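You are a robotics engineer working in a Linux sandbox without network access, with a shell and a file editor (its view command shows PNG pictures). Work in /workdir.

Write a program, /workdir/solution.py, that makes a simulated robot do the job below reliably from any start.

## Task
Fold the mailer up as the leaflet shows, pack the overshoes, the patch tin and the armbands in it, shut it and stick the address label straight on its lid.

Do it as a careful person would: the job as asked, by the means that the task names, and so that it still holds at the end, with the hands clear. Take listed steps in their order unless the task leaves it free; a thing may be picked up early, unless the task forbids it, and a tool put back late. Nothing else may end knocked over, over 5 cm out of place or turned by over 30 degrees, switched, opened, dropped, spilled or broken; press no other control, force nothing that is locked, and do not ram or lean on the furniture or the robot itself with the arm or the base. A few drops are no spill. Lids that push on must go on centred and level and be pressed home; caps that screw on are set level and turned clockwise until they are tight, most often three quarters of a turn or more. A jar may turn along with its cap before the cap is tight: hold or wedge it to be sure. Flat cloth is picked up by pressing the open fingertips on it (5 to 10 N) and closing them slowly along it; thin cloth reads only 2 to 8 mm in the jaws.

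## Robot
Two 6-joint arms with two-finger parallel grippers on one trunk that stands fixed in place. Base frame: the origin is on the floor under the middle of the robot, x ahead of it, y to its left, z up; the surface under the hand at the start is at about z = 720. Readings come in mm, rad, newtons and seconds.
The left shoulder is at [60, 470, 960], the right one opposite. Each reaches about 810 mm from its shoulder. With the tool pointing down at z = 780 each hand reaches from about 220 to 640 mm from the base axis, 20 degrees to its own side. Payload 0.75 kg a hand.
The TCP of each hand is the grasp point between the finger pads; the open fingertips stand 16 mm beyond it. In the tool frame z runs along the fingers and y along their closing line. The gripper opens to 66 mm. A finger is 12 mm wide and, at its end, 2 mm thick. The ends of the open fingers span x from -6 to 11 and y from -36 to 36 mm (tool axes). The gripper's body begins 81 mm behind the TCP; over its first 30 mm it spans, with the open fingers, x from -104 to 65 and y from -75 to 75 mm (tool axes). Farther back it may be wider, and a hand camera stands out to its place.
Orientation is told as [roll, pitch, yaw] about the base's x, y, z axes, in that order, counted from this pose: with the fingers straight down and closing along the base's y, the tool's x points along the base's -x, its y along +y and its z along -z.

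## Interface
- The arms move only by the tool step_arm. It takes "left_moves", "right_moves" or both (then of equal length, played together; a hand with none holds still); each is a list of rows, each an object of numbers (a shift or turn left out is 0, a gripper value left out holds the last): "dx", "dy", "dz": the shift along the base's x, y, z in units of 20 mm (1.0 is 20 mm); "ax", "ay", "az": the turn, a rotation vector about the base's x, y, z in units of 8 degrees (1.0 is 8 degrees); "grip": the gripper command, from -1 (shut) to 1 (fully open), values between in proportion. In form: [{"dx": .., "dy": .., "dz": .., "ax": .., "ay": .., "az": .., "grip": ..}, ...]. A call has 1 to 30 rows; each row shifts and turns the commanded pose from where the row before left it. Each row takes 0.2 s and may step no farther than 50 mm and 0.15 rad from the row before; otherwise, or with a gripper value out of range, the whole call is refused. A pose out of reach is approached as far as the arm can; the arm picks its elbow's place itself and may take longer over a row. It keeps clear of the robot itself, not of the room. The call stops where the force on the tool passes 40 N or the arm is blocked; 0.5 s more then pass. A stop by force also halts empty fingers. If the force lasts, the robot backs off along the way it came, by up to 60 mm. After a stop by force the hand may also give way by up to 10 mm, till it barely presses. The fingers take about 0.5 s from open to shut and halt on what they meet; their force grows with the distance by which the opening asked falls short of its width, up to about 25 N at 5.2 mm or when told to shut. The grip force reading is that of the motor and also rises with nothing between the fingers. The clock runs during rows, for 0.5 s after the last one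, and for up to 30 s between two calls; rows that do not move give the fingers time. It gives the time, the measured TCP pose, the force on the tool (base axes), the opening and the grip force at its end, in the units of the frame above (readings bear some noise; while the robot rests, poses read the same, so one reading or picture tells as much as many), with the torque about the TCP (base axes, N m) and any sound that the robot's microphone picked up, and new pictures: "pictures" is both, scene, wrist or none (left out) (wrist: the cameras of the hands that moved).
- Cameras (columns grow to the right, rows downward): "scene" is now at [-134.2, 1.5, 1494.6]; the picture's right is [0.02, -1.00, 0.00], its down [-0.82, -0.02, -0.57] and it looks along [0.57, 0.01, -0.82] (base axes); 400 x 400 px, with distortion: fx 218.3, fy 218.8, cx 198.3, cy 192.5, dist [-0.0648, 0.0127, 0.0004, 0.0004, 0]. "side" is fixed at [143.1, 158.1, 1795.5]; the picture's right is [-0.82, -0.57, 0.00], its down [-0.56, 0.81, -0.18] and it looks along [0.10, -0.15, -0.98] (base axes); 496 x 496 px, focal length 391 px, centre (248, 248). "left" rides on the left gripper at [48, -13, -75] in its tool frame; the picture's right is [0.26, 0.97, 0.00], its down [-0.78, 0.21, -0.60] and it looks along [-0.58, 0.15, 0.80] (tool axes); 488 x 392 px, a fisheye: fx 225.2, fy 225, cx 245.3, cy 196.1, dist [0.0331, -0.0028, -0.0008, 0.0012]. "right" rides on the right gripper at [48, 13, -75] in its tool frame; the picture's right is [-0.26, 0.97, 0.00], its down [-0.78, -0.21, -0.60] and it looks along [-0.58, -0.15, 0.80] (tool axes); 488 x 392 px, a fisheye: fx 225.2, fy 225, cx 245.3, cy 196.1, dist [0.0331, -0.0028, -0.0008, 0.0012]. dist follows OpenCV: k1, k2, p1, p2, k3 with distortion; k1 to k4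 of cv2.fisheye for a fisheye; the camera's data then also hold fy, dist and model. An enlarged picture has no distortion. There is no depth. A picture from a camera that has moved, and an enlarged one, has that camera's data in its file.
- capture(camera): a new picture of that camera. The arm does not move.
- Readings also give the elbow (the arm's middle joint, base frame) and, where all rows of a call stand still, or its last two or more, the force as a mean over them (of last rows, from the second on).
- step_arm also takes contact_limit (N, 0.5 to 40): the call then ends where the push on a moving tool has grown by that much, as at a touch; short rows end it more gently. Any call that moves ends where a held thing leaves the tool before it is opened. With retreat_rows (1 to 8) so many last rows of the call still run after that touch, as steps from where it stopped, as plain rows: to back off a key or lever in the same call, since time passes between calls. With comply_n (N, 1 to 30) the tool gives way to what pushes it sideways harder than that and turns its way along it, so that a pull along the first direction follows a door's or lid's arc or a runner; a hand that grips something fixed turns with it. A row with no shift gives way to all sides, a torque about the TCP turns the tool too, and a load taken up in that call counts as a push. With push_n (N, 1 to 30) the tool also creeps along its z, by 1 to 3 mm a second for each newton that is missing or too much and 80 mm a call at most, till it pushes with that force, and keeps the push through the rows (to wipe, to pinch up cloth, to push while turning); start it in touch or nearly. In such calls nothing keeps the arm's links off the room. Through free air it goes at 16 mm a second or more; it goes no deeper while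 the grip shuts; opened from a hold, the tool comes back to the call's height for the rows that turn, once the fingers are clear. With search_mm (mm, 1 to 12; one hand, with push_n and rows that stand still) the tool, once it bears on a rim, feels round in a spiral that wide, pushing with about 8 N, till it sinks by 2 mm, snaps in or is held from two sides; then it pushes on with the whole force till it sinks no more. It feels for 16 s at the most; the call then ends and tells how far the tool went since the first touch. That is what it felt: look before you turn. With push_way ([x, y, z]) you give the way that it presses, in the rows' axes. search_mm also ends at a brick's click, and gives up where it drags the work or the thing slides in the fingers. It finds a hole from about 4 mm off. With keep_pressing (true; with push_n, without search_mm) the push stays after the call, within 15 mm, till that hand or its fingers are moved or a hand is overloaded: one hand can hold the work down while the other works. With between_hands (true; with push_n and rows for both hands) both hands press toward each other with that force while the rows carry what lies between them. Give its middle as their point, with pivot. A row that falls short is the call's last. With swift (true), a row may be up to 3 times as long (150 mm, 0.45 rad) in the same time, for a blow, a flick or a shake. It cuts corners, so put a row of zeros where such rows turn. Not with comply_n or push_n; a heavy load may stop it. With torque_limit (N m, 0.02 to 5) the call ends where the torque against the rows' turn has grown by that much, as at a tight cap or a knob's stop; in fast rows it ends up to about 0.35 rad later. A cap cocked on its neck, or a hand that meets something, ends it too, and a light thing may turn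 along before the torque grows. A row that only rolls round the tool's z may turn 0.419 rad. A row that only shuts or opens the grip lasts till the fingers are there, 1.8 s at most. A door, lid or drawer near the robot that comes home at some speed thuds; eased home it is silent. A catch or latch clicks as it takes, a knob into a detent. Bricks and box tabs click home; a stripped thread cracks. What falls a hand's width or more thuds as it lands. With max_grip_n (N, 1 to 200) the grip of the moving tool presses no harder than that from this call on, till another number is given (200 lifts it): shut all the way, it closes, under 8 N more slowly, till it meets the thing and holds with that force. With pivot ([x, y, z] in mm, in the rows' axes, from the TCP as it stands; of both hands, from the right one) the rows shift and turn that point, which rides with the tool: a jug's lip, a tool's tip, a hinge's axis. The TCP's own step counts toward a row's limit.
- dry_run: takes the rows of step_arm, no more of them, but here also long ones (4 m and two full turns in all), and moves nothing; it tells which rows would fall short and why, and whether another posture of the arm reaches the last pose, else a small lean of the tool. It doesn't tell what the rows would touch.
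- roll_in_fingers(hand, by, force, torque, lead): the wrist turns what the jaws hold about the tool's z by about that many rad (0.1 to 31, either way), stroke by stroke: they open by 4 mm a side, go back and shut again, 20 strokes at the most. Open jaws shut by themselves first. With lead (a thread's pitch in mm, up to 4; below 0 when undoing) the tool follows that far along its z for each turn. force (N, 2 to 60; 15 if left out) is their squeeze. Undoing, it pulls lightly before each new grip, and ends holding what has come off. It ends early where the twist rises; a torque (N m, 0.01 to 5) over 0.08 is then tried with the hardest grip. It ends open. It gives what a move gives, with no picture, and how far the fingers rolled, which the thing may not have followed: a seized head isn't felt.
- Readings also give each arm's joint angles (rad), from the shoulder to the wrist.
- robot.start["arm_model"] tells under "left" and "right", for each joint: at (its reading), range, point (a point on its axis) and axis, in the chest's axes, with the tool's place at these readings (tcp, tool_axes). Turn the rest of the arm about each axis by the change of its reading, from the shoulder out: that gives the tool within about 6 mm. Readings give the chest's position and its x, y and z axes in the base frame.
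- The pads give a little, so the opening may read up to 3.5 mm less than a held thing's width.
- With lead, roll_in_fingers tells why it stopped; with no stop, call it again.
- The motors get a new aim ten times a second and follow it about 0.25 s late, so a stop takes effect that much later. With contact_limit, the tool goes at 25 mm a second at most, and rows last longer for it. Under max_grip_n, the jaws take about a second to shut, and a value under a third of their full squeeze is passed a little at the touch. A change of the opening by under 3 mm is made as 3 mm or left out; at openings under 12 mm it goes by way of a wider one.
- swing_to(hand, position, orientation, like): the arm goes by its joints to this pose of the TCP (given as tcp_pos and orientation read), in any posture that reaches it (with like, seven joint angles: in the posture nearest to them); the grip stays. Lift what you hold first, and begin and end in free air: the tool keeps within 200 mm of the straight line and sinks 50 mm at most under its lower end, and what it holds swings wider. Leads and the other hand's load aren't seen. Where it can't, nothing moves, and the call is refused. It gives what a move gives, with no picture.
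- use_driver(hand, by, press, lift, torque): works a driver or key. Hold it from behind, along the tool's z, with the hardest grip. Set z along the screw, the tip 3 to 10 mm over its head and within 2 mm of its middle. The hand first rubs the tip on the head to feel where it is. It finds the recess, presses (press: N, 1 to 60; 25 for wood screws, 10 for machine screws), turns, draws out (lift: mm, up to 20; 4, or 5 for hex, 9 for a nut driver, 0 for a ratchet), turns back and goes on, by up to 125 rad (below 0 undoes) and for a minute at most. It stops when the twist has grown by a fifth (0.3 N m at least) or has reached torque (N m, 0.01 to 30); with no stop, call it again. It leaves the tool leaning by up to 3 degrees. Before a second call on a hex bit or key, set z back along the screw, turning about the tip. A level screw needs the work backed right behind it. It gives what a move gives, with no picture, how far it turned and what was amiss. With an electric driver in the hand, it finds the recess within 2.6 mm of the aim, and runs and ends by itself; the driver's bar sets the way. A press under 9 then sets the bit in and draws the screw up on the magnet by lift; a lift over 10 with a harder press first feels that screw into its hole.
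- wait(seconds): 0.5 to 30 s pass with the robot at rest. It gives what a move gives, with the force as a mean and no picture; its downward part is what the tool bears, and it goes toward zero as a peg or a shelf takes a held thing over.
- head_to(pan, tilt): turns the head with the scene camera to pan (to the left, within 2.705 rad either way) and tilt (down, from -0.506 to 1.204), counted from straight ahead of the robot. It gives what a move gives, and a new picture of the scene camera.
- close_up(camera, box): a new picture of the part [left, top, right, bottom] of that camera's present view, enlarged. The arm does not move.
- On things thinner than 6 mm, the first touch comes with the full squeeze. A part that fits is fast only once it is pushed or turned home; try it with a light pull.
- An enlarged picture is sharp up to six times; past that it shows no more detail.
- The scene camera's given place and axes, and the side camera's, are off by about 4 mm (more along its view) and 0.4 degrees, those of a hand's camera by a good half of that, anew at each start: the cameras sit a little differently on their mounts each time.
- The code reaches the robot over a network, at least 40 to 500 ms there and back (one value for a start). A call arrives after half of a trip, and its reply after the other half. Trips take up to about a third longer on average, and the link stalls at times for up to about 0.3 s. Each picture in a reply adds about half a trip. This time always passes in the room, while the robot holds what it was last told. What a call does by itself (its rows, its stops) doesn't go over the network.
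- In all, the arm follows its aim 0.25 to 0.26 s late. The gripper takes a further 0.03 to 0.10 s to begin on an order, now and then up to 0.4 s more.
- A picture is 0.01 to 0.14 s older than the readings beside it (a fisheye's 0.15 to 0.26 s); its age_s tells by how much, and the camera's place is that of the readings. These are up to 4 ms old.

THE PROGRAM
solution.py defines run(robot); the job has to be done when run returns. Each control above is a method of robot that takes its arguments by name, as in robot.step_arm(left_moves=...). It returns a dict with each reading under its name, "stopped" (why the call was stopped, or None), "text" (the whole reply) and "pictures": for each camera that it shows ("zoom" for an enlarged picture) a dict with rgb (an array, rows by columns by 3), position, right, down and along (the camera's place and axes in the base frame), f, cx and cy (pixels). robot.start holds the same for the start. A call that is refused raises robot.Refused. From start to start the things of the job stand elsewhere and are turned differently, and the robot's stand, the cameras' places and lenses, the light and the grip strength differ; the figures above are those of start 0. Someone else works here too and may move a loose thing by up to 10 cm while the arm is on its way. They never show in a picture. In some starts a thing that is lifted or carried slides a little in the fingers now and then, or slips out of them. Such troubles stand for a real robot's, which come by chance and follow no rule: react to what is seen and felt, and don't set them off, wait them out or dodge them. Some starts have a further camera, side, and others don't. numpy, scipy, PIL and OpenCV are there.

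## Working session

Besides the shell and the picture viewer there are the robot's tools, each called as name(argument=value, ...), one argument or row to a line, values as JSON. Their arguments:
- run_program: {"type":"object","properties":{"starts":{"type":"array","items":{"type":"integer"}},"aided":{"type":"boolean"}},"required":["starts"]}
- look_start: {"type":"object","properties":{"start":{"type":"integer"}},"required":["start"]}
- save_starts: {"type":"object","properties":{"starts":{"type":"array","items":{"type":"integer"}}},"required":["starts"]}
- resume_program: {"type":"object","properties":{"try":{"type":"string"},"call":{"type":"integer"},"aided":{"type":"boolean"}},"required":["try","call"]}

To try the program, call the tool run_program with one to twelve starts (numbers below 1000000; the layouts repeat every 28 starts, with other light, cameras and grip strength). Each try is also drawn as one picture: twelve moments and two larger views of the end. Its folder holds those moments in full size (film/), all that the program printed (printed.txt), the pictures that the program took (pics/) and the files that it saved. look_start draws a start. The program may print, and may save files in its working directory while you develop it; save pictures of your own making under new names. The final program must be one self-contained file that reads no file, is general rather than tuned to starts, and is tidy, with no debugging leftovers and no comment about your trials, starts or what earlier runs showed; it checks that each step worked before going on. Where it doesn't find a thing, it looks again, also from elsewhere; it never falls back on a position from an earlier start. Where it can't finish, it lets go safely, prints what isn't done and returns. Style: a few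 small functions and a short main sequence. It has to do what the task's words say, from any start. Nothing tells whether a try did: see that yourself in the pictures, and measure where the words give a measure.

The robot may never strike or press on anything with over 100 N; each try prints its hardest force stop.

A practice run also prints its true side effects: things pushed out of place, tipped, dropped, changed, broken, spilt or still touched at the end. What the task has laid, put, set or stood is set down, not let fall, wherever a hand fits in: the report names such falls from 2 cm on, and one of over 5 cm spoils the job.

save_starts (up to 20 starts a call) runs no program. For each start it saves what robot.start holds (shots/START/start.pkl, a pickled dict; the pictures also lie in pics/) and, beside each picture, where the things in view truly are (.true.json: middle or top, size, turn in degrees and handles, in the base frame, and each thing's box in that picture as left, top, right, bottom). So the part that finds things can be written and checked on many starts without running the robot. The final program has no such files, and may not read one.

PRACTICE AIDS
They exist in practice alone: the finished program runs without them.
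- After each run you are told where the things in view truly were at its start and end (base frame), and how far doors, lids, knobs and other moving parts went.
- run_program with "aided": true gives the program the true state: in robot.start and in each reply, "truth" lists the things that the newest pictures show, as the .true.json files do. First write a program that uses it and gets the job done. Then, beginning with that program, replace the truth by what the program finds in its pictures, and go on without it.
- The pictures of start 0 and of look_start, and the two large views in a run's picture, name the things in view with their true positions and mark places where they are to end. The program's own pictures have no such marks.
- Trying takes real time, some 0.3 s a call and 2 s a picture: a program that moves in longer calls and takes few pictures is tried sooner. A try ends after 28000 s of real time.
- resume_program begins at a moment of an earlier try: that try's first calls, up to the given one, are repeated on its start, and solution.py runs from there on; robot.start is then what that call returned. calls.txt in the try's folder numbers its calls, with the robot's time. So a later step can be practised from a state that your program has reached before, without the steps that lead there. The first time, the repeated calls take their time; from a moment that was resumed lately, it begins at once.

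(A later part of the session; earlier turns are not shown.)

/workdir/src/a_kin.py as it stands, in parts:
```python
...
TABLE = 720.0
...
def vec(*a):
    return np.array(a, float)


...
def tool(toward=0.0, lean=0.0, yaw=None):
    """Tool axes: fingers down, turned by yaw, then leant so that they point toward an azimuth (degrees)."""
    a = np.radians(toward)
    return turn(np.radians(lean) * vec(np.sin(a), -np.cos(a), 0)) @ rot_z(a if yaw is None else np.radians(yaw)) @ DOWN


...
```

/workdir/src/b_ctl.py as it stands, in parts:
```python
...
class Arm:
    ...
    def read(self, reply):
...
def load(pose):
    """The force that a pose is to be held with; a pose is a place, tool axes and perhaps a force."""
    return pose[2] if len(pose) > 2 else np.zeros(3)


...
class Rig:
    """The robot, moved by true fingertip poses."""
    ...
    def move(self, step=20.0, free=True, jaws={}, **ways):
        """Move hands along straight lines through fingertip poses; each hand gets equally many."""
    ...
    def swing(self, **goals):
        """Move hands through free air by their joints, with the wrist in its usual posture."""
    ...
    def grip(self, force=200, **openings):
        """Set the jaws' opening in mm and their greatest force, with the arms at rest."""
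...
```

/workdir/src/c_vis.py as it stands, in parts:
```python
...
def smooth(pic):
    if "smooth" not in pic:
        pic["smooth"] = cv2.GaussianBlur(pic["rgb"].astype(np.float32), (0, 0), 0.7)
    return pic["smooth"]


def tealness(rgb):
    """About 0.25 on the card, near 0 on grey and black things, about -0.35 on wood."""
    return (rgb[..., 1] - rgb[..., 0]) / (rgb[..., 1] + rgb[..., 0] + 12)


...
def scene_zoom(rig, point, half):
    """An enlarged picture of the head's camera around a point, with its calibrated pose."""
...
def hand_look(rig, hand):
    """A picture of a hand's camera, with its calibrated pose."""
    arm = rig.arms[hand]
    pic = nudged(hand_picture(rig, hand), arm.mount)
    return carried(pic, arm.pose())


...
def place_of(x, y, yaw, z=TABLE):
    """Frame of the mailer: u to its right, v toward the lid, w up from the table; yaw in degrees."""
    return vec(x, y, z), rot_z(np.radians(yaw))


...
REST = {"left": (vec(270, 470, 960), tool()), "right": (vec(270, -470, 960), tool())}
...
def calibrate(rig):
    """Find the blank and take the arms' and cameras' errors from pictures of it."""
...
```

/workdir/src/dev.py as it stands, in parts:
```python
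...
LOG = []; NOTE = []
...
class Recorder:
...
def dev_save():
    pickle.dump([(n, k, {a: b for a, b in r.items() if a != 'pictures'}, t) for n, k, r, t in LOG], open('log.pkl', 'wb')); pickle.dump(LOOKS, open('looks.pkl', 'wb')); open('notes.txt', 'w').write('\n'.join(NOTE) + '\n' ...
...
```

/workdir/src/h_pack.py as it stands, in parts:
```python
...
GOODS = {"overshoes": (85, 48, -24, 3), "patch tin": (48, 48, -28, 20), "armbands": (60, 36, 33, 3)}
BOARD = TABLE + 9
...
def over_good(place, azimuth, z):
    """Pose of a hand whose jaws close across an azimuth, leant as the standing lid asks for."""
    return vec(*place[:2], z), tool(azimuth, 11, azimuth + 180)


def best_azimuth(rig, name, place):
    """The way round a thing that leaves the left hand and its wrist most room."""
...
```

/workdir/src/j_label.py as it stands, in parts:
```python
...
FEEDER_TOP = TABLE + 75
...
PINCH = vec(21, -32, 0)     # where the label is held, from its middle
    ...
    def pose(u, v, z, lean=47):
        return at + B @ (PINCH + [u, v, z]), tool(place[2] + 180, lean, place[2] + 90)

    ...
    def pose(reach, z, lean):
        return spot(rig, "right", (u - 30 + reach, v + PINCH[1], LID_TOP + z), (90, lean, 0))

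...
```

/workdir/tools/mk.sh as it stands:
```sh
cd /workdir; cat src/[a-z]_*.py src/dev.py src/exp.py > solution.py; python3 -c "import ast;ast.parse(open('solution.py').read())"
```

View /workdir/start0/pics/000_scene.png

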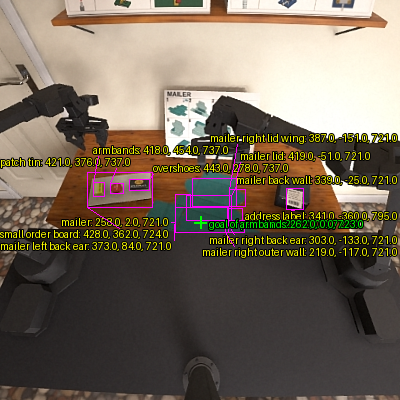

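```bash
cd /workdir && cat > src/exp.py <<'E'
def run(robot):
    robot=Recorder(robot); D={}
    try:
        rig=Rig(robot); rig.side=robot.start['pictures'].get('side'); rig.blank=None
        T={t['name']:t for t in robot.start['truth']}; D['start']=dict(T)
        rig.blank=calibrate(rig); D['blank']=rig.blank; D['scene']=rig.scene; D['scene_error']=rig.scene_error
        def z(key,p,half):
            D[key]=scene_zoom(rig,vec(*p),half); D[key].pop('smooth',None); D[key+'T']={t['name']:t for t in LOG[-1][2]['truth']}; T.update(D[key+'T'])
        z('mid',(*rig.blank[:2],TABLE),300)
        z('labelwide',(430,-330,795),250); z('label',T['address label']['centre'],100)
        z('boardwide',(420,420,730),300); z('board',T['patch tin']['centre'],170)
        z('leafwide',(690,40,850),470)
        tw=D['leafwide']; m=tealness(smooth(tw))>0.05; m[230:]=0; m[:100]=0
        ys,xs=np.nonzero(m); u,v=np.median(xs),np.median(ys)
        ray=(u-tw['cx'])/tw['f']*tw['right']+(v-tw['cy'])/tw['f']*tw['down']+tw['along']; p=tw['position']+ray*(830-tw['position'][2])/ray[2]
        z('leaf',p,260); z('leafr',p+[-10,-110,-20],140)
        rig.obstacles={'leaflet':(690,40,0,200,560)}
        b=rig.blank; rig.blank=vec(390,15,-90); D['wrist']=[]
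        for name in GOODS:
            t=T[name]; place=vec(*t['centre'][:2],t['yaw']); az=best_azimuth(rig,name,place)
            rig.swing(left=over_good(place,az,BOARD+110))
            rig.move(left=over_good(place,az,BOARD+50)); pic=hand_look(rig,'left')
            D['wrist'].append((name,pic,rig.arms['left'].pose(),{t['name']:t for t in LOG[-1][2]['truth']}))
            rig.move(left=over_good(place,az,BOARD+110))
        rig.swing(left=REST['left'])
        t=T['address label']; place=vec(*t['centre'][:2],t['yaw']); at,B=place_of(*place,FEEDER_TOP)
        rig.grip(right=20)
        rig.swing(right=(at+B@(PINCH+[45,0,80]),tool(place[2]+180,47,place[2]+90)))
        rig.move(right=(at+B@(PINCH+[24,0,30]),tool(place[2]+180,47,place[2]+90)))
        pic=hand_look(rig,'right'); D['wrist'].append(('address label',pic,rig.arms['right'].pose(),{t['name']:t for t in LOG[-1][2]['truth']}))
        D['T']=T
    except Exception: print(traceback.format_exc()[-400:])
    finally: dev_save(); pickle.dump(D,open('survey.pkl','wb'))
E
sed -i 's/^if globals().get(.CHECK., True): Rig.play = _checked/if globals().get("CHECK", False): Rig.play = _checked/' src/dev.py; grep -n "CHECK" src/dev.py tools/*.py; sed -i '1a CHECK=True' tools/fake.py; sh tools/mk.sh
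```

```text
src/dev.py:24:    note('CHECKPOINT', name); print('cp', name, BASE + len(LOG))
src/dev.py:145:if globals().get("CHECK", False): Rig.play = _checked
tools/plan.py:3:CHECK=False
tools/seetest.py:3:CHECK=False
tools/trace.py:2:CHECK=False
```

run_program(
  starts=[1,2],
  aided=true,
)

```text
start 1: the program ran to its end; ended at 119 s after 80 calls; force stops 0; side effects: none; picture: runs/086_start1/film.png
truly, at the start (base frame, mm): mailer middle [307.0, 70.0, 721.0], turned -112.0 degrees; overshoes middle [426.0, 524.0, 737.0], turned 160.0 degrees; mailer inside top [311.0, 68.0, 723.0], turned -112.0 degrees; patch tin middle [525.0, 505.0, 737.0], turned 76.0 degrees; armbands middle [598.0, 477.0, 737.0], turned 81.0 degrees; address label middle [452.0, -229.0, 795.0], turned -79.0 degrees; mailer front wall middle [228.0, 102.0, 721.0], turned to 0.0 degrees (shut 90.0, open 0.0); mailer right outer wall middle [260.0, -46.0, 721.0], turned to -0.0 degrees (shut 90.0, open 0.0); mailer back wall middle [386.0, 37.0, 721.0], turned to -0.0 degrees (shut 90.0, open 0.0); mailer right front ear middle [186.0, -4.0, 721.0], turned to -0.0 degrees (shut 90.0, open 0.0); mailer right back ear middle [342.0, -67.0, 721.0], turned to 0.0 degrees (shut 90.0, open 0.0); mailer right wall top middle [247.0, -78.0, 721.0], turned to 0.0 degrees (shut 90.0, open 0.0); mailer left outer wall middle [354.0, 185.0, 721.0], turned to -0.0 degrees (shut 90.0, open 0.0); mailer right inner wall middle [234.0, -110.0, 721.0], turned to 0.0 degrees (shut 90.0, open 0.0); mailer left front ear middle [272.0, 207.0, 721.0], turned to -0.0 degrees (shut 90.0, open 0.0); small order board middle [509.0, 504.0, 724.0], turned 76.0 degrees
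truly, at the end (base frame, mm): mailer middle [307.0, 70.0, 721.0], turned -112.0 degrees; overshoes middle [426.0, 524.0, 737.0], turned 160.0 degrees; mailer inside top [311.0, 68.0, 723.0], turned -112.0 degrees; patch tin middle [525.0, 505.0, 737.0], turned 76.0 degrees; armbands middle [598.0, 477.0, 737.0], turned 81.0 degrees; address label middle [452.0, -229.0, 795.0], turned -79.0 degrees; label feeder middle [494.0, -221.0, 757.0], turned -79.0 degrees; mailer right lid wing middle [424.0, -92.0, 721.0], turned to 0.0 degrees (shut 90.0, open 0.0); mailer right back ear middle [342.0, -67.0, 721.0], turned to 0.0 degrees (shut 90.0, open 0.0); mailer right inner wall middle [234.0, -110.0, 721.0], turned to 0.0 degrees (shut 90.0, open 0.0); mailer right wall top middle [247.0, -78.0, 721.0], turned to 0.0 degrees (shut 90.0, open 0.0); mailer tuck flap middle [538.0, -25.0, 721.0], turned to -0.0 degrees (shut 90.0, open 0.0); mailer lid middle [464.0, 6.0, 721.0], turned to -0.0 degrees (shut 90.0, open 0.0); mailer right outer wall middle [260.0, -46.0, 721.0], turned to -0.0 degrees (shut 90.0, open 0.0); small order board middle [509.0, 504.0, 724.0], turned 76.0 degrees; mailer back wall middle [386.0, 37.0, 721.0], turned to -0.0 degrees (shut 90.0, open 0.0)
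truly, parts that move: mailer front wall turns from 90 (shut) to 0 (open) degrees: 0 at the start, 0 to 0 on the way, 0 at the end; mailer right outer wall turns from 90 (shut) to 0 (open) degrees: -0 at the start, -0 to -0 on the way, -0 at the end; mailer back wall turns from 90 (shut) to 0 (open) degrees: -0 at the start, -0 to -0 on the way, -0 at the end; mailer right front ear turns from 90 (shut) to 0 (open) degrees: -0 at the start, -0 to -0 on the way, -0 at the end; mailer right back ear turns from 90 (shut) to 0 (open) degrees: 0 at the start, 0 to 0 on the way, 0 at the end; mailer right wall top turns from 90 (shut) to 0 (open) degrees: 0 at the start, 0 to 0 on the way, 0 at the end; mailer left outer wall turns from 90 (shut) to 0 (open) degrees: -0 at the start, -0 to -0 on the way, -0 at the end; mailer right inner wall turns from 90 (shut) to 0 (open) degrees: 0 at the start, 0 to 0 on the way, 0 at the end

start 2: the program ran to its end; ended at 133 s after 80 calls; force stops 0; side effects: none; picture: runs/086_start2/film.png
truly, at the start (base frame, mm): mailer middle [314.0, -65.0, 721.0], turned -97.0 degrees; overshoes middle [429.0, 435.0, 737.0], turned 122.0 degrees; mailer inside top [318.0, -65.0, 723.0], turned -97.0 degrees; patch tin middle [494.0, 359.0, 737.0], turned 38.0 degrees; armbands middle [534.0, 291.0, 737.0], turned 43.0 degrees; address label middle [397.0, -398.0, 795.0], turned -89.0 degrees; small order board middle [481.0, 368.0, 724.0], turned 38.0 degrees; mailer front wall middle [229.0, -54.0, 721.0], turned to 0.0 degrees (shut 90.0, open 0.0); mailer left front ear middle [244.0, 58.0, 721.0], turned to -0.0 degrees (shut 90.0, open 0.0); mailer left outer wall middle [329.0, 60.0, 721.0], turned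 to -0.0 degrees (shut 90.0, open 0.0); mailer back wall middle [399.0, -75.0, 721.0], turned to -0.0 degrees (shut 90.0, open 0.0); mailer right front ear middle [217.0, -167.0, 721.0], turned to -0.0 degrees (shut 90.0, open 0.0); mailer left wall top middle [333.0, 94.0, 721.0], turned to 0.0 degrees (shut 90.0, open 0.0); mailer right outer wall middle [299.0, -189.0, 721.0], turned to -0.0 degrees (shut 90.0, open 0.0); mailer left back ear middle [411.0, 38.0, 721.0], turned to 0.0 degrees (shut 90.0, open 0.0); mailer right back ear middle [384.0, -188.0, 721.0], turned to 0.0 degrees (shut 90.0, open 0.0)
truly, at the end (base frame, mm): mailer middle [314.0, -65.0, 721.0], turned -97.0 degrees; overshoes middle [429.0, 435.0, 737.0], turned 122.0 degrees; mailer inside top [318.0, -65.0, 723.0], turned -97.0 degrees; patch tin middle [494.0, 359.0, 737.0], turned 38.0 degrees; armbands middle [534.0, 291.0, 737.0], turned 43.0 degrees; address label middle [397.0, -398.0, 795.0], turned -89.0 degrees; label feeder middle [440.0, -398.0, 757.0], turned -89.0 degrees; mailer right inner wall middle [291.0, -257.0, 721.0], turned to 0.0 degrees (shut 90.0, open 0.0); mailer right wall top middle [295.0, -223.0, 721.0], turned to 0.0 degrees (shut 90.0, open 0.0); mailer right back ear middle [384.0, -188.0, 721.0], turned to 0.0 degrees (shut 90.0, open 0.0); mailer right outer wall middle [299.0, -189.0, 721.0], turned to -0.0 degrees (shut 90.0, open 0.0); mailer right lid wing middle [470.0, -189.0, 721.0], turned to 0.0 degrees (shut 90.0, open 0.0); mailer right front ear middle [217.0, -167.0, 721.0], turned to -0.0 degrees (shut 90.0, open 0.0); small order board middle [481.0, 368.0, 724.0], turned 38.0 degrees; mailer back wall middle [399.0, -75.0, 721.0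], turned to -0.0 degrees (shut 90.0, open 0.0); mailer lid middle [482.0, -85.0, 721.0], turned to -0.0 degrees (shut 90.0, open 0.0)
truly, parts that move: mailer front wall turns from 90 (shut) to 0 (open) degrees: 0 at the start, 0 to 0 on the way, 0 at the end; mailer left front ear turns from 90 (shut) to 0 (open) degrees: -0 at the start, -0 to -0 on the way, -0 at the end; mailer left outer wall turns from 90 (shut) to 0 (open) degrees: -0 at the start, -0 to -0 on the way, -0 at the end; mailer back wall turns from 90 (shut) to 0 (open) degrees: -0 at the start, -0 to -0 on the way, -0 at the end; mailer right front ear turns from 90 (shut) to 0 (open) degrees: -0 at the start, -0 to -0 on the way, -0 at the end; mailer left wall top turns from 90 (shut) to 0 (open) degrees: 0 at the start, 0 to 0 on the way, 0 at the end; mailer right outer wall turns from 90 (shut) to 0 (open) degrees: -0 at the start, -0 to -0 on the way, -0 at the end; mailer left back ear turns from 90 (shut) to 0 (open) degrees: 0 at the start, 0 to 0 on the way, 0 at the end
```

```bash
cd /workdir; cat runs/086_start1/notes.txt runs/086_start2/notes.txt | cut -c1-200; cat > tools/sv.py <<'E'
import sys,glob,pickle,time
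for f in sorted(glob.glob('/workdir/src/[a-z]_*.py'))+['/workdir/src/dev.py']: exec(open(f).read()) if 'dev' not in f else None
np.set_printoptions(precision=1,suppress=True,linewidth=200)
def note(*a): pass
def surveys():
    out={}
    for f in sorted(glob.glob('/workdir/runs/*/survey.pkl')): out[int(f.split('start')[1].split('/')[0])]=f
    return {k:pickle.load(open(f,'rb')) for k,f in sorted(out.items())}
def sheet(ims,cols,path='/tmp/m.png',size=None):
    ims=[np.uint8(np.clip(np.nan_to_num(i),0,255)) for i in ims]
    if size: ims=[cv2.resize(i,size,interpolation=cv2.INTER_AREA if size[0]<i.shape[1] else cv2.INTER_CUBIC) for i in ims]
    while len(ims)%cols: ims.append(ims[0]*0)
    cv2.imwrite(path,np.vstack([np.hstack(ims[i:i+cols]) for i in range(0,len(ims),cols)])[...,::-1])
E
python3 - <<'E'
exec(open('/workdir/tools/sv.py').read())
S=surveys()
D=S[1]
sheet([D[k]['rgb'] for k in ('labelwide','label','boardwide','board','leafwide','leaf','leafr','mid')]+[w[1]['rgb'] for w in D['wrist']],4,size=(400,400))
print([ (k,v) for k,v in D['T'].items() if 'mailer ' not in k or 'inside' in k])
E
```

```text
[3] search [ 310.   70. -111.] 0.7933801404212638
[51] calibration 14 0.58 [ 302.4   70.  -111.9   -4.5    1.3    5.9   -0.2    0.3   -0. ] 
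 [ 0.8  0.1 -0.  -2.1  1.1 -2.8  2.   1.5 -0.1  0.   0.1  0.1 -0.7 -0.6  1.1 -0.  -0.1  0.2] 
 [-0.7 -0.3  0.2  0.5  2.8  0.9  2.2 -3.   0.7  0.1  0.3  0.1  2.8 -0.6 -1.1 -0.1 -0.2  0.3]
[3] search [315. -65. -96.] 0.8301217038539553
[51] calibration 14 0.7 [313.4 -64.1 -96.8   7.5   0.7  -7.5  -0.3   0.1   0.1] 
 [ 1.3 -0.2  0.  -3.8 -1.4 -2.9 -4.   2.1 -1.3 -0.2  0.1  0.1  3.4 -1.4 -0.6  0.3 -0.3  0.1] 
 [ 0.2 -0.2  0.1 -1.3  0.3 -2.4 -1.9 -2.8 -0.5  0.1  0.1 -0.   1.3  0.7  1.3 -0.1  0.  -0.1]
[('mailer', {'name': 'mailer', 'centre': [307.0, 70.0, 721.0], 'size': [186.0, 108.0, 3.0], 'yaw': -112.0, 'tilt': 0, 'foot_top_z': [720.0, 723.0]}), ('overshoes', {'name': 'overshoes', 'centre': [426.0, 524.0, 737.0], 'size': [85.0, 48.0, 17.0], 'yaw': 160.0, 'tilt': 0, 'foot_top_z': [729.0, 746.0]}), ('mailer inside', {'name': 'mailer inside', 'top': [311.0, 68.0, 723.0], 'size': [142.0, 81.0], 'yaw': -112.0}), ('patch tin', {'name': 'patch tin', 'centre': [525.0, 505.0, 737.0], 'size': [48.0, 48.0, 16.0], 'yaw': 76.0, 'tilt': 0, 'foot_top_z': [729.0, 745.0]}), ('armbands', {'name': 'armbands', 'centre': [598.0, 477.0, 737.0], 'size': [60.0, 36.0, 16.0], 'yaw': 81.0, 'tilt': 0, 'foot_top_z': [729.0, 745.0]}), ('address label', {'name': 'address label', 'centre': [452.0, -229.0, 795.0], 'size': [60.0, 80.0, 0.0], 'yaw': -79.0, 'tilt': 0, 'foot_top_z': [794.0, 796.0]}), ('small order board', {'name': 'small order board', 'centre': [509.0, 504.0, 724.0], 'size': [150.0, 270.0, 9.0], 'yaw': 76.0, 'tilt': 0, 'foot_top_z': [720.0, 729.0]}), ('label feeder', {'name': 'label feeder', 'centre': [494.0, -221.0, 757.0], 'size': [120.0, 118.0, 75.0], 'yaw': -79.0, 'tilt': 0, 'foot_top_z': [720.0, 795.0]})]
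```

View /tmp/m.png

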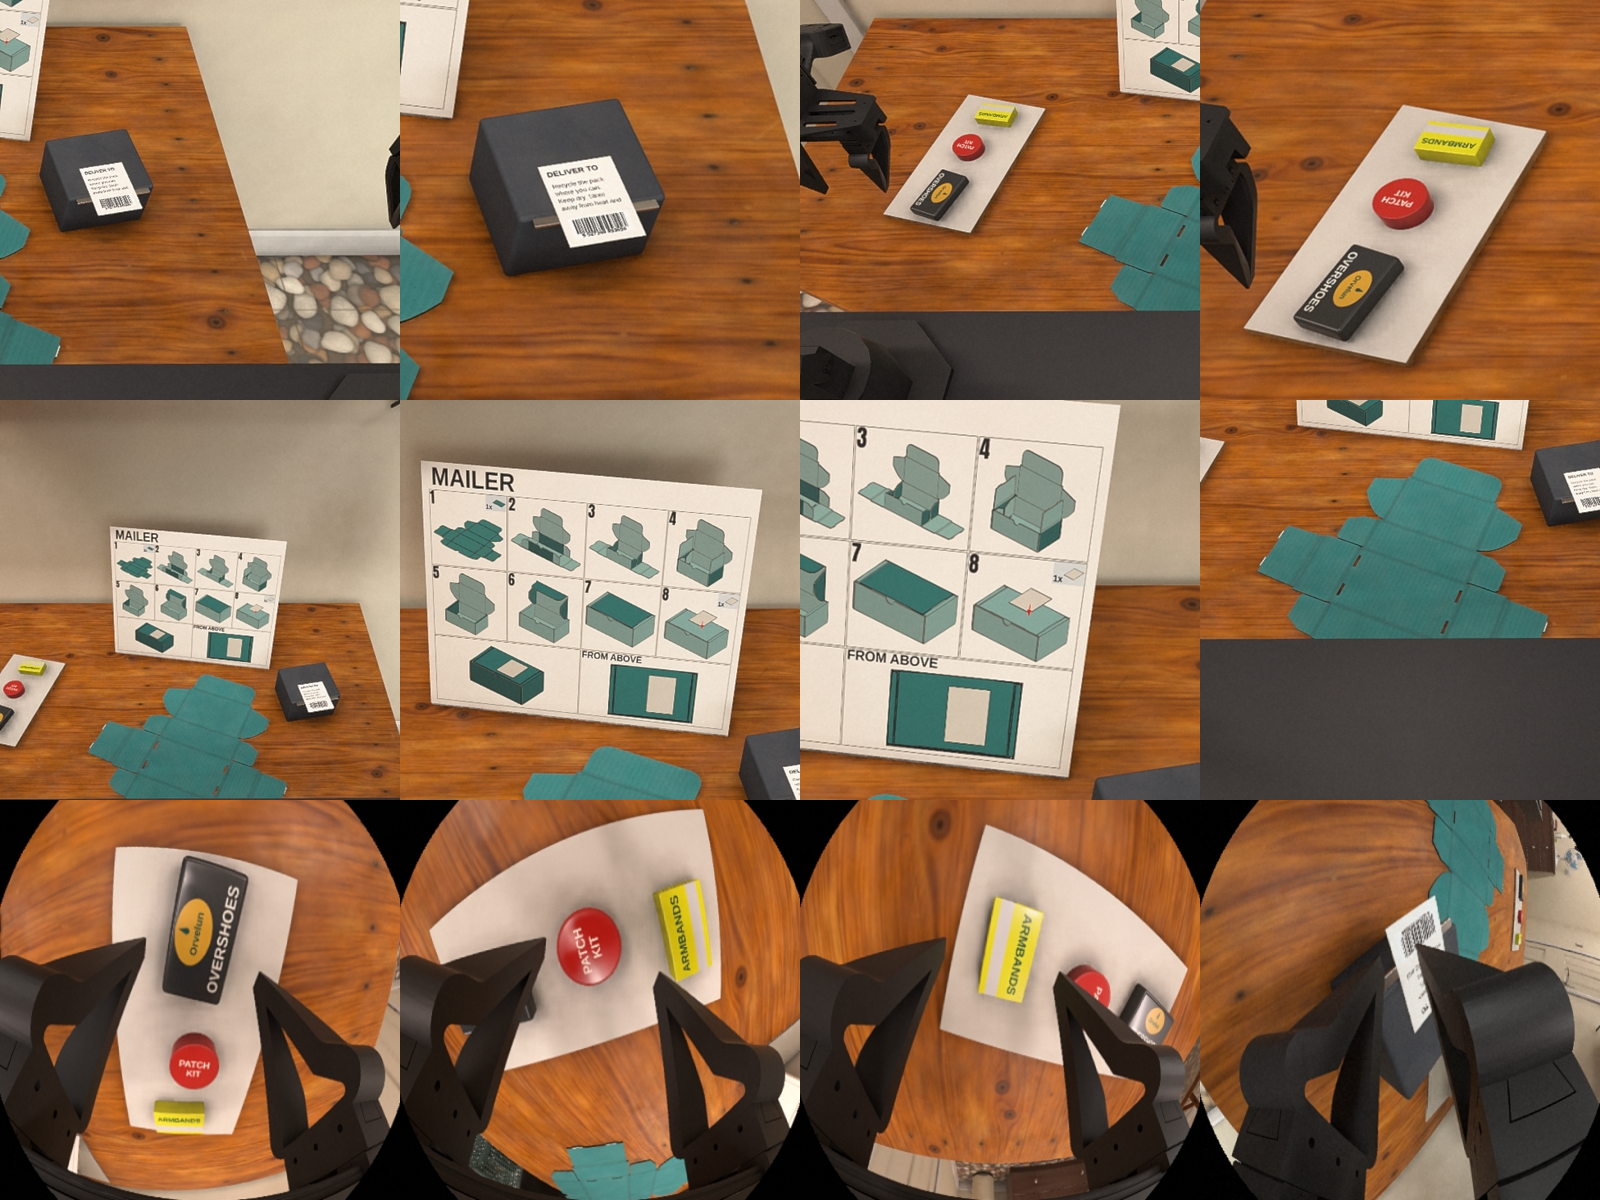

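run_program(
  starts=[3,4,6,7,8,10,11,12,13,15,20,27],
  aided=true,
)

```text
start 3: the program ran to its end; ended at 127 s after 81 calls; force stops 0; side effects: none; picture: runs/087_start3/film.png
truly, at the start (base frame, mm): mailer middle [294.0, -15.0, 721.0], turned -81.0 degrees; overshoes middle [373.0, 239.0, 737.0], turned -134.0 degrees; mailer inside top [298.0, -15.0, 723.0], turned -81.0 degrees; patch tin middle [430.0, 321.0, 737.0], turned 142.0 degrees; armbands middle [486.0, 377.0, 737.0], turned 147.0 degrees; address label middle [346.0, -404.0, 795.0], turned -125.0 degrees; small order board middle [425.0, 306.0, 724.0], turned 142.0 degrees; mailer left lid wing middle [444.0, 116.0, 721.0], turned to 0.0 degrees (shut 90.0, open 0.0); mailer back wall middle [379.0, -1.0, 721.0], turned to -0.0 degrees (shut 90.0, open 0.0); mailer left back ear middle [358.0, 111.0, 721.0], turned to 0.0 degrees (shut 90.0, open 0.0); mailer right back ear middle [396.0, -114.0, 721.0], turned to 0.0 degrees (shut 90.0, open 0.0); mailer right outer wall middle [315.0, -139.0, 721.0], turned to -0.0 degrees (shut 90.0, open 0.0); mailer lid middle [461.0, 12.0, 721.0], turned to -0.0 degrees (shut 90.0, open 0.0); mailer left inner wall middle [262.0, 176.0, 721.0], turned to 0.0 degrees (shut 90.0, open 0.0); mailer right wall top middle [320.0, -173.0, 721.0], turned to 0.0 degrees (shut 90.0, open 0.0); mailer right lid wing middle [479.0, -91.0, 721.0], turned to 0.0 degrees (shut 90.0, open 0.0)
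truly, at the end (base frame, mm): mailer middle [294.0, -15.0, 721.0], turned -81.0 degrees; overshoes middle [373.0, 239.0, 737.0], turned -134.0 degrees; mailer inside top [298.0, -15.0, 723.0], turned -81.0 degrees; patch tin middle [430.0, 321.0, 737.0], turned 142.0 degrees; armbands middle [486.0, 377.0, 737.0], turned 147.0 degrees; address label middle [346.0, -404.0, 795.0], turned -125.0 degrees; label feeder middle [381.0, -428.0, 757.0], turned -125.0 degrees; mailer right inner wall middle [326.0, -207.0, 721.0], turned to 0.0 degrees (shut 90.0, open 0.0); mailer right wall top middle [320.0, -173.0, 721.0], turned to 0.0 degrees (shut 90.0, open 0.0); mailer right outer wall middle [315.0, -139.0, 721.0], turned to -0.0 degrees (shut 90.0, open 0.0); mailer right front ear middle [230.0, -141.0, 721.0], turned to -0.0 degrees (shut 90.0, open 0.0); small order board middle [425.0, 306.0, 724.0], turned 142.0 degrees; mailer right back ear middle [396.0, -114.0, 721.0], turned to 0.0 degrees (shut 90.0, open 0.0); mailer left inner wall middle [262.0, 176.0, 721.0], turned to 0.0 degrees (shut 90.0, open 0.0); mailer right lid wing middle [479.0, -91.0, 721.0], turned to 0.0 degrees (shut 90.0, open 0.0); mailer left wall top middle [268.0, 142.0, 721.0], turned to 0.0 degrees (shut 90.0, open 0.0)
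truly, parts that move: mailer left lid wing turns from 90 (shut) to 0 (open) degrees: 0 at the start, 0 to 0 on the way, 0 at the end; mailer back wall turns from 90 (shut) to 0 (open) degrees: -0 at the start, -0 to -0 on the way, -0 at the end; mailer left back ear turns from 90 (shut) to 0 (open) degrees: 0 at the start, 0 to 0 on the way, 0 at the end; mailer right back ear turns from 90 (shut) to 0 (open) degrees: 0 at the start, 0 to 0 on the way, 0 at the end; mailer right outer wall turns from 90 (shut) to 0 (open) degrees: -0 at the start, -0 to -0 on the way, -0 at the end; mailer lid turns from 90 (shut) to 0 (open) degrees: -0 at the start, -0 to -0 on the way, -0 at the end; mailer left inner wall turns from 90 (shut) to 0 (open) degrees: 0 at the start, 0 to 0 on the way, 0 at the end; mailer right wall top turns from 90 (shut) to 0 (open) degrees: 0 at the start, 0 to 0 on the way, 0 at the end

start 4: the program ran to its end; ended at 116 s after 80 calls; force stops 0; side effects: none; picture: runs/087_start4/film.png
truly, at the start (base frame, mm): mailer middle [330.0, 117.0, 721.0], turned -96.0 degrees; overshoes middle [556.0, 453.0, 737.0], turned -11.0 degrees; mailer inside top [334.0, 116.0, 723.0], turned -96.0 degrees; patch tin middle [456.0, 456.0, 737.0], turned -95.0 degrees; armbands middle [379.0, 473.0, 737.0], turned -90.0 degrees; address label middle [324.0, -282.0, 795.0], turned -102.0 degrees; mailer right outer wall middle [316.0, -7.0, 721.0], turned to -0.0 degrees (shut 90.0, open 0.0); mailer right front ear middle [234.0, 13.0, 721.0], turned to -0.0 degrees (shut 90.0, open 0.0); mailer right wall top middle [312.0, -42.0, 721.0], turned to 0.0 degrees (shut 90.0, open 0.0); mailer front wall middle [245.0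, 126.0, 721.0], turned to 0.0 degrees (shut 90.0, open 0.0); mailer right inner wall middle [308.0, -76.0, 721.0], turned to 0.0 degrees (shut 90.0, open 0.0); mailer right back ear middle [401.0, -6.0, 721.0], turned to 0.0 degrees (shut 90.0, open 0.0); mailer back wall middle [415.0, 107.0, 721.0], turned to -0.0 degrees (shut 90.0, open 0.0); small order board middle [471.0, 460.0, 724.0], turned -95.0 degrees; mailer left inner wall middle [352.0, 310.0, 721.0], turned to 0.0 degrees (shut 90.0, open 0.0); mailer right lid wing middle [487.0, -7.0, 721.0], turned to 0.0 degrees (shut 90.0, open 0.0)
truly, at the end (base frame, mm): mailer middle [330.0, 117.0, 721.0], turned -96.0 degrees; overshoes middle [556.0, 453.0, 737.0], turned -11.0 degrees; mailer inside top [334.0, 116.0, 723.0], turned -96.0 degrees; patch tin middle [456.0, 456.0, 737.0], turned -95.0 degrees; armbands middle [379.0, 473.0, 737.0], turned -90.0 degrees; address label middle [324.0, -282.0, 795.0], turned -102.0 degrees; label feeder middle [366.0, -291.0, 757.0], turned -102.0 degrees; mailer right inner wall middle [308.0, -76.0, 721.0], turned to 0.0 degrees (shut 90.0, open 0.0); mailer left inner wall middle [352.0, 310.0, 721.0], turned to 0.0 degrees (shut 90.0, open 0.0); mailer right wall top middle [312.0, -42.0, 721.0], turned to 0.0 degrees (shut 90.0, open 0.0); small order board middle [471.0, 460.0, 724.0], turned -95.0 degrees; mailer left wall top middle [348.0, 276.0, 721.0], turned to 0.0 degrees (shut 90.0, open 0.0); mailer left front ear middle [259.0, 239.0, 721.0], turned to -0.0 degrees (shut 90.0, open 0.0); mailer right outer wall middle [316.0, -7.0, 721.0], turned to -0.0 degrees (shut 90.0, open 0.0); mailer left outer wall middle [344.0, 241.0, 721.0],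 turned to -0.0 degrees (shut 90.0, open 0.0); mailer right back ear middle [401.0, -6.0, 721.0], turned to 0.0 degrees (shut 90.0, open 0.0)
truly, parts that move: mailer right outer wall turns from 90 (shut) to 0 (open) degrees: -0 at the start, -0 to -0 on the way, -0 at the end; mailer right front ear turns from 90 (shut) to 0 (open) degrees: -0 at the start, -0 to -0 on the way, -0 at the end; mailer right wall top turns from 90 (shut) to 0 (open) degrees: 0 at the start, 0 to 0 on the way, 0 at the end; mailer front wall turns from 90 (shut) to 0 (open) degrees: 0 at the start, 0 to 0 on the way, 0 at the end; mailer right inner wall turns from 90 (shut) to 0 (open) degrees: 0 at the start, 0 to 0 on the way, 0 at the end; mailer right back ear turns from 90 (shut) to 0 (open) degrees: 0 at the start, 0 to 0 on the way, 0 at the end; mailer back wall turns from 90 (shut) to 0 (open) degrees: -0 at the start, -0 to -0 on the way, -0 at the end; mailer left inner wall turns from 90 (shut) to 0 (open) degrees: 0 at the start, 0 to 0 on the way, 0 at the end

start 6: the program ran to its end; ended at 136 s after 80 calls; force stops 0; side effects: none; picture: runs/087_start6/film.png
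truly, at the start (base frame, mm): mailer middle [319.0, 95.0, 721.0], turned -63.0 degrees; overshoes middle [386.0, 594.0, 737.0], turned 98.0 degrees; mailer inside top [323.0, 97.0, 723.0], turned -63.0 degrees; patch tin middle [416.0, 498.0, 737.0], turned 14.0 degrees; armbands middle [425.0, 420.0, 737.0], turned 19.0 degrees; address label middle [348.0, -239.0, 795.0], turned -82.0 degrees; mailer front wall middle [244.0, 56.0, 721.0], turned to 0.0 degrees (shut 90.0, open 0.0); mailer right front ear middle [296.0, -45.0, 721.0], turned to -0.0 degrees (shut 90.0, open 0.0); mailer right outer wall middle [376.0, -16.0, 721.0], turned to -0.0 degrees (shut 90.0, open 0.0); mailer left front ear middle [193.0, 158.0, 721.0], turned to -0.0 degrees (shut 90.0, open 0.0); mailer back wall middle [396.0, 134.0, 721.0], turned to -0.0 degrees (shut 90.0, open 0.0); small order board middle [407.0, 511.0, 724.0], turned 14.0 degrees; mailer right wall top middle [392.0, -47.0, 721.0], turned to 0.0 degrees (shut 90.0, open 0.0); mailer left outer wall middle [262.0, 206.0, 721.0], turned to -0.0 degrees (shut 90.0, open 0.0); mailer right back ear middle [446.0, 32.0, 721.0], turned to 0.0 degrees (shut 90.0, open 0.0); mailer right inner wall middle [408.0, -78.0, 721.0], turned to 0.0 degrees (shut 90.0, open 0.0)
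truly, at the end (base frame, mm): mailer middle [319.0, 95.0, 721.0], turned -63.0 degrees; overshoes middle [386.0, 594.0, 737.0], turned 98.0 degrees; mailer inside top [323.0, 97.0, 723.0], turned -63.0 degrees; patch tin middle [416.0, 498.0, 737.0], turned 14.0 degrees; armbands middle [425.0, 420.0, 737.0], turned 19.0 degrees; address label middle [348.0, -239.0, 795.0], turned -82.0 degrees; label feeder middle [391.0, -233.0, 757.0], turned -82.0 degrees; mailer right inner wall middle [408.0, -78.0, 721.0], turned to 0.0 degrees (shut 90.0, open 0.0); mailer right front ear middle [296.0, -45.0, 721.0], turned to -0.0 degrees (shut 90.0, open 0.0); mailer right wall top middle [392.0, -47.0, 721.0], turned to 0.0 degrees (shut 90.0, open 0.0); small order board middle [407.0, 511.0, 724.0], turned 14.0 degrees; mailer right outer wall middle [376.0, -16.0, 721.0], turned to -0.0 degrees (shut 90.0, open 0.0); mailer left inner wall middle [231.0, 268.0, 721.0], turned to 0.0 degrees (shut 90.0, open 0.0); mailer left wall top middle [246.0, 237.0, 721.0], turned to 0.0 degrees (shut 90.0, open 0.0); mailer left back ear middle [342.0, 234.0, 721.0], turned to 0.0 degrees (shut 90.0, open 0.0); mailer left lid wing middle [422.0, 266.0, 721.0], turned to 0.0 degrees (shut 90.0, open 0.0)
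truly, parts that move: mailer front wall turns from 90 (shut) to 0 (open) degrees: 0 at the start, 0 to 0 on the way, 0 at the end; mailer right front ear turns from 90 (shut) to 0 (open) degrees: -0 at the start, -0 to -0 on the way, -0 at the end; mailer right outer wall turns from 90 (shut) to 0 (open) degrees: -0 at the start, -0 to -0 on the way, -0 at the end; mailer left front ear turns from 90 (shut) to 0 (open) degrees: -0 at the start, -0 to -0 on the way, -0 at the end; mailer back wall turns from 90 (shut) to 0 (open) degrees: -0 at the start, -0 to -0 on the way, -0 at the end; mailer right wall top turns from 90 (shut) to 0 (open) degrees: 0 at the start, 0 to 0 on the way, 0 at the end; mailer left outer wall turns from 90 (shut) to 0 (open) degrees: -0 at the start, -0 to -0 on the way, -0 at the end; mailer right back ear turns from 90 (shut) to 0 (open) degrees: 0 at the start, 0 to 0 on the way, 0 at the end

start 7: the program ran to its end; ended at 118 s after 81 calls; force stops 0; side effects: none; picture: runs/087_start7/film.png
truly, at the start (base frame, mm): mailer middle [360.0, 132.0, 721.0], turned -77.0 degrees; overshoes middle [592.0, 469.0, 737.0], turned -24.0 degrees; mailer inside top [364.0, 133.0, 723.0], turned -77.0 degrees; patch tin middle [495.0, 495.0, 737.0], turned -108.0 degrees; armbands middle [424.0, 528.0, 737.0], turned -103.0 degrees; address label middle [379.0, -217.0, 795.0], turned -87.0 degrees; mailer right outer wall middle [389.0, 10.0, 721.0], turned to -0.0 degrees (shut 90.0, open 0.0); mailer right front ear middle [305.0, 2.0, 721.0], turned to -0.0 degrees (shut 90.0, open 0.0); mailer right wall top middle [397.0, -24.0, 721.0], turned to 0.0 degrees (shut 90.0, open 0.0); mailer right inner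 wall middle [405.0, -57.0, 721.0], turned to 0.0 degrees (shut 90.0, open 0.0); mailer right back ear middle [469.0, 41.0, 721.0], turned to 0.0 degrees (shut 90.0, open 0.0); mailer front wall middle [277.0, 112.0, 721.0], turned to 0.0 degrees (shut 90.0, open 0.0); mailer back wall middle [444.0, 152.0, 721.0], turned to -0.0 degrees (shut 90.0, open 0.0); label feeder middle [421.0, -214.0, 757.0], turned -87.0 degrees; small order board middle [511.0, 495.0, 724.0], turned -108.0 degrees; mailer right lid wing middle [550.0, 69.0, 721.0], turned to 0.0 degrees (shut 90.0, open 0.0)
truly, at the end (base frame, mm): mailer middle [360.0, 132.0, 721.0], turned -77.0 degrees; overshoes middle [592.0, 469.0, 737.0], turned -24.0 degrees; mailer inside top [364.0, 133.0, 723.0], turned -77.0 degrees; patch tin middle [495.0, 495.0, 737.0], turned -108.0 degrees; armbands middle [424.0, 528.0, 737.0], turned -103.0 degrees; address label middle [379.0, -217.0, 795.0], turned -87.0 degrees; label feeder middle [421.0, -214.0, 757.0], turned -87.0 degrees; mailer right inner wall middle [405.0, -57.0, 721.0], turned to 0.0 degrees (shut 90.0, open 0.0); mailer right wall top middle [397.0, -24.0, 721.0], turned to 0.0 degrees (shut 90.0, open 0.0); mailer left inner wall middle [315.0, 321.0, 721.0], turned to 0.0 degrees (shut 90.0, open 0.0); mailer right front ear middle [305.0, 2.0, 721.0], turned to -0.0 degrees (shut 90.0, open 0.0); mailer right outer wall middle [389.0, 10.0, 721.0], turned to -0.0 degrees (shut 90.0, open 0.0); mailer left wall top middle [323.0, 287.0, 721.0], turned to 0.0 degrees (shut 90.0, open 0.0); mailer left outer wall middle [331.0, 253.0, 721.0], turned to -0.0 degrees (shut 90.0, open 0.0); small order board middle [511.0, 495.0, 724.0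], turned -108.0 degrees; mailer left front ear middle [252.0, 223.0, 721.0], turned to -0.0 degrees (shut 90.0, open 0.0)
truly, parts that move: mailer right outer wall turns from 90 (shut) to 0 (open) degrees: -0 at the start, -0 to -0 on the way, -0 at the end; mailer right front ear turns from 90 (shut) to 0 (open) degrees: -0 at the start, -0 to -0 on the way, -0 at the end; mailer right wall top turns from 90 (shut) to 0 (open) degrees: 0 at the start, 0 to 0 on the way, 0 at the end; mailer right inner wall turns from 90 (shut) to 0 (open) degrees: 0 at the start, 0 to 0 on the way, 0 at the end; mailer right back ear turns from 90 (shut) to 0 (open) degrees: 0 at the start, 0 to 0 on the way, 0 at the end; mailer front wall turns from 90 (shut) to 0 (open) degrees: 0 at the start, 0 to 0 on the way, 0 at the end; mailer back wall turns from 90 (shut) to 0 (open) degrees: -0 at the start, -0 to -0 on the way, -0 at the end; mailer right lid wing turns from 90 (shut) to 0 (open) degrees: 0 at the start, 0 to 0 on the way, 0 at the end

start 8: the program ran to its end; ended at 139 s after 81 calls; force stops 0; side effects: none; picture: runs/087_start8/film.png
truly, at the start (base frame, mm): mailer middle [328.0, 90.0, 721.0], turned -106.0 degrees; overshoes middle [546.0, 366.0, 737.0], turned -43.0 degrees; mailer inside top [332.0, 89.0, 723.0], turned -106.0 degrees; patch tin middle [463.0, 422.0, 737.0], turned -127.0 degrees; armbands middle [407.0, 477.0, 737.0], turned -122.0 degrees; address label middle [374.0, -312.0, 795.0], turned -109.0 degrees; mailer right outer wall middle [293.0, -30.0, 721.0], turned to -0.0 degrees (shut 90.0, open 0.0); mailer right front ear middle [215.0, 5.0, 721.0], turned to -0.0 degrees (shut 90.0, open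 0.0); mailer right wall top middle [283.0, -64.0, 721.0], turned to 0.0 degrees (shut 90.0, open 0.0); mailer front wall middle [247.0, 114.0, 721.0], turned to 0.0 degrees (shut 90.0, open 0.0); mailer right back ear middle [377.0, -43.0, 721.0], turned to 0.0 degrees (shut 90.0, open 0.0); mailer right inner wall middle [273.0, -96.0, 721.0], turned to 0.0 degrees (shut 90.0, open 0.0); mailer back wall middle [410.0, 65.0, 721.0], turned to -0.0 degrees (shut 90.0, open 0.0); small order board middle [478.0, 417.0, 724.0], turned -127.0 degrees; mailer left inner wall middle [383.0, 276.0, 721.0], turned to 0.0 degrees (shut 90.0, open 0.0); mailer left wall top middle [374.0, 243.0, 721.0], turned to 0.0 degrees (shut 90.0, open 0.0)
truly, at the end (base frame, mm): mailer middle [328.0, 90.0, 721.0], turned -106.0 degrees; overshoes middle [546.0, 366.0, 737.0], turned -43.0 degrees; mailer inside top [332.0, 89.0, 723.0], turned -106.0 degrees; patch tin middle [463.0, 422.0, 737.0], turned -127.0 degrees; armbands middle [407.0, 477.0, 737.0], turned -122.0 degrees; address label middle [374.0, -312.0, 795.0], turned -109.0 degrees; label feeder middle [414.0, -326.0, 757.0], turned -109.0 degrees; mailer right inner wall middle [273.0, -96.0, 721.0], turned to 0.0 degrees (shut 90.0, open 0.0); mailer right wall top middle [283.0, -64.0, 721.0], turned to 0.0 degrees (shut 90.0, open 0.0); small order board middle [478.0, 417.0, 724.0], turned -127.0 degrees; mailer right back ear middle [377.0, -43.0, 721.0], turned to 0.0 degrees (shut 90.0, open 0.0); mailer left inner wall middle [383.0, 276.0, 721.0], turned to 0.0 degrees (shut 90.0, open 0.0); mailer right lid wing middle [461.0, -59.0, 721.0], turned to 0.0 degrees (shut 90.0, open 0.0); mailer right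 outer wall middle [293.0, -30.0, 721.0], turned to -0.0 degrees (shut 90.0, open 0.0); mailer left front ear middle [280.0, 223.0, 721.0], turned to -0.0 degrees (shut 90.0, open 0.0); mailer left wall top middle [374.0, 243.0, 721.0], turned to 0.0 degrees (shut 90.0, open 0.0)
truly, parts that move: mailer right outer wall turns from 90 (shut) to 0 (open) degrees: -0 at the start, -0 to -0 on the way, -0 at the end; mailer right front ear turns from 90 (shut) to 0 (open) degrees: -0 at the start, -0 to -0 on the way, -0 at the end; mailer right wall top turns from 90 (shut) to 0 (open) degrees: 0 at the start, 0 to 0 on the way, 0 at the end; mailer front wall turns from 90 (shut) to 0 (open) degrees: 0 at the start, 0 to 0 on the way, 0 at the end; mailer right back ear turns from 90 (shut) to 0 (open) degrees: 0 at the start, 0 to 0 on the way, 0 at the end; mailer right inner wall turns from 90 (shut) to 0 (open) degrees: 0 at the start, 0 to 0 on the way, 0 at the end; mailer back wall turns from 90 (shut) to 0 (open) degrees: -0 at the start, -0 to -0 on the way, -0 at the end; mailer left inner wall turns from 90 (shut) to 0 (open) degrees: 0 at the start, 0 to 0 on the way, 0 at the end

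start 10: the program ran to its end; ended at 121 s after 80 calls; force stops 0; side effects: none; picture: runs/087_start10/film.png
truly, at the start (base frame, mm): mailer middle [272.0, -42.0, 721.0], turned -80.0 degrees; overshoes middle [510.0, 415.0, 737.0], turned 54.0 degrees; mailer inside top [276.0, -41.0, 723.0], turned -80.0 degrees; patch tin middle [465.0, 326.0, 737.0], turned -30.0 degrees; armbands middle [417.0, 263.0, 737.0], turned -25.0 degrees; address label middle [370.0, -368.0, 795.0], turned -74.0 degrees; mailer right back ear middle [375.0, -139.0, 721.0], turned to 0.0 degrees (shut 90.0, open 0.0); mailer right lid wing middle [458.0, -116.0, 721.0], turned to 0.0 degrees (shut 90.0, open 0.0); small order board middle [468.0, 341.0, 724.0], turned -30.0 degrees; mailer back wall middle [357.0, -27.0, 721.0], turned to -0.0 degrees (shut 90.0, open 0.0); mailer right outer wall middle [294.0, -165.0, 721.0], turned to -0.0 degrees (shut 90.0, open 0.0); mailer lid middle [439.0, -12.0, 721.0], turned to -0.0 degrees (shut 90.0, open 0.0); mailer right wall top middle [300.0, -199.0, 721.0], turned to 0.0 degrees (shut 90.0, open 0.0); mailer right inner wall middle [306.0, -233.0, 721.0], turned to 0.0 degrees (shut 90.0, open 0.0); mailer tuck flap middle [518.0, 2.0, 721.0], turned to -0.0 degrees (shut 90.0, open 0.0); mailer left lid wing middle [421.0, 91.0, 721.0], turned to 0.0 degrees (shut 90.0, open 0.0)
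truly, at the end (base frame, mm): mailer middle [272.0, -42.0, 721.0], turned -80.0 degrees; overshoes middle [510.0, 415.0, 737.0], turned 54.0 degrees; mailer inside top [276.0, -41.0, 723.0], turned -80.0 degrees; patch tin middle [465.0, 326.0, 737.0], turned -30.0 degrees; armbands middle [417.0, 263.0, 737.0], turned -25.0 degrees; address label middle [370.0, -368.0, 795.0], turned -74.0 degrees; label feeder middle [412.0, -356.0, 757.0], turned -74.0 degrees; mailer right inner wall middle [306.0, -233.0, 721.0], turned to 0.0 degrees (shut 90.0, open 0.0); mailer right wall top middle [300.0, -199.0, 721.0], turned to 0.0 degrees (shut 90.0, open 0.0); mailer right outer wall middle [294.0, -165.0, 721.0], turned to -0.0 degrees (shut 90.0, open 0.0); mailer right back ear middle [375.0, -139.0, 721.0], turned to 0.0 degrees (shut 90.0, open 0.0); mailer right front ear middle [209.0, -169.0, 721.0], turned to -0.0 degrees (shut 90.0, open 0.0); small order board middle [468.0, 341.0, 724.0], turned -30.0 degrees; mailer right lid wing middle [458.0, -116.0, 721.0], turned to 0.0 degrees (shut 90.0, open 0.0); mailer left inner wall middle [238.0, 149.0, 721.0], turned to 0.0 degrees (shut 90.0, open 0.0); mailer back wall middle [357.0, -27.0, 721.0], turned to -0.0 degrees (shut 90.0, open 0.0)
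truly, parts that move: mailer right back ear turns from 90 (shut) to 0 (open) degrees: 0 at the start, 0 to 0 on the way, 0 at the end; mailer right lid wing turns from 90 (shut) to 0 (open) degrees: 0 at the start, 0 to 0 on the way, 0 at the end; mailer back wall turns from 90 (shut) to 0 (open) degrees: -0 at the start, -0 to -0 on the way, -0 at the end; mailer right outer wall turns from 90 (shut) to 0 (open) degrees: -0 at the start, -0 to -0 on the way, -0 at the end; mailer lid turns from 90 (shut) to 0 (open) degrees: -0 at the start, -0 to -0 on the way, -0 at the end; mailer right wall top turns from 90 (shut) to 0 (open) degrees: 0 at the start, 0 to 0 on the way, 0 at the end; mailer right inner wall turns from 90 (shut) to 0 (open) degrees: 0 at the start, 0 to 0 on the way, 0 at the end; mailer tuck flap turns from 90 (shut) to 0 (open) degrees: -0 at the start, -0 to -0 on the way, -0 at the end

start 11: the program ran to its end; ended at 118 s after 81 calls; force stops 0; side effects: none; picture: runs/087_start11/film.png
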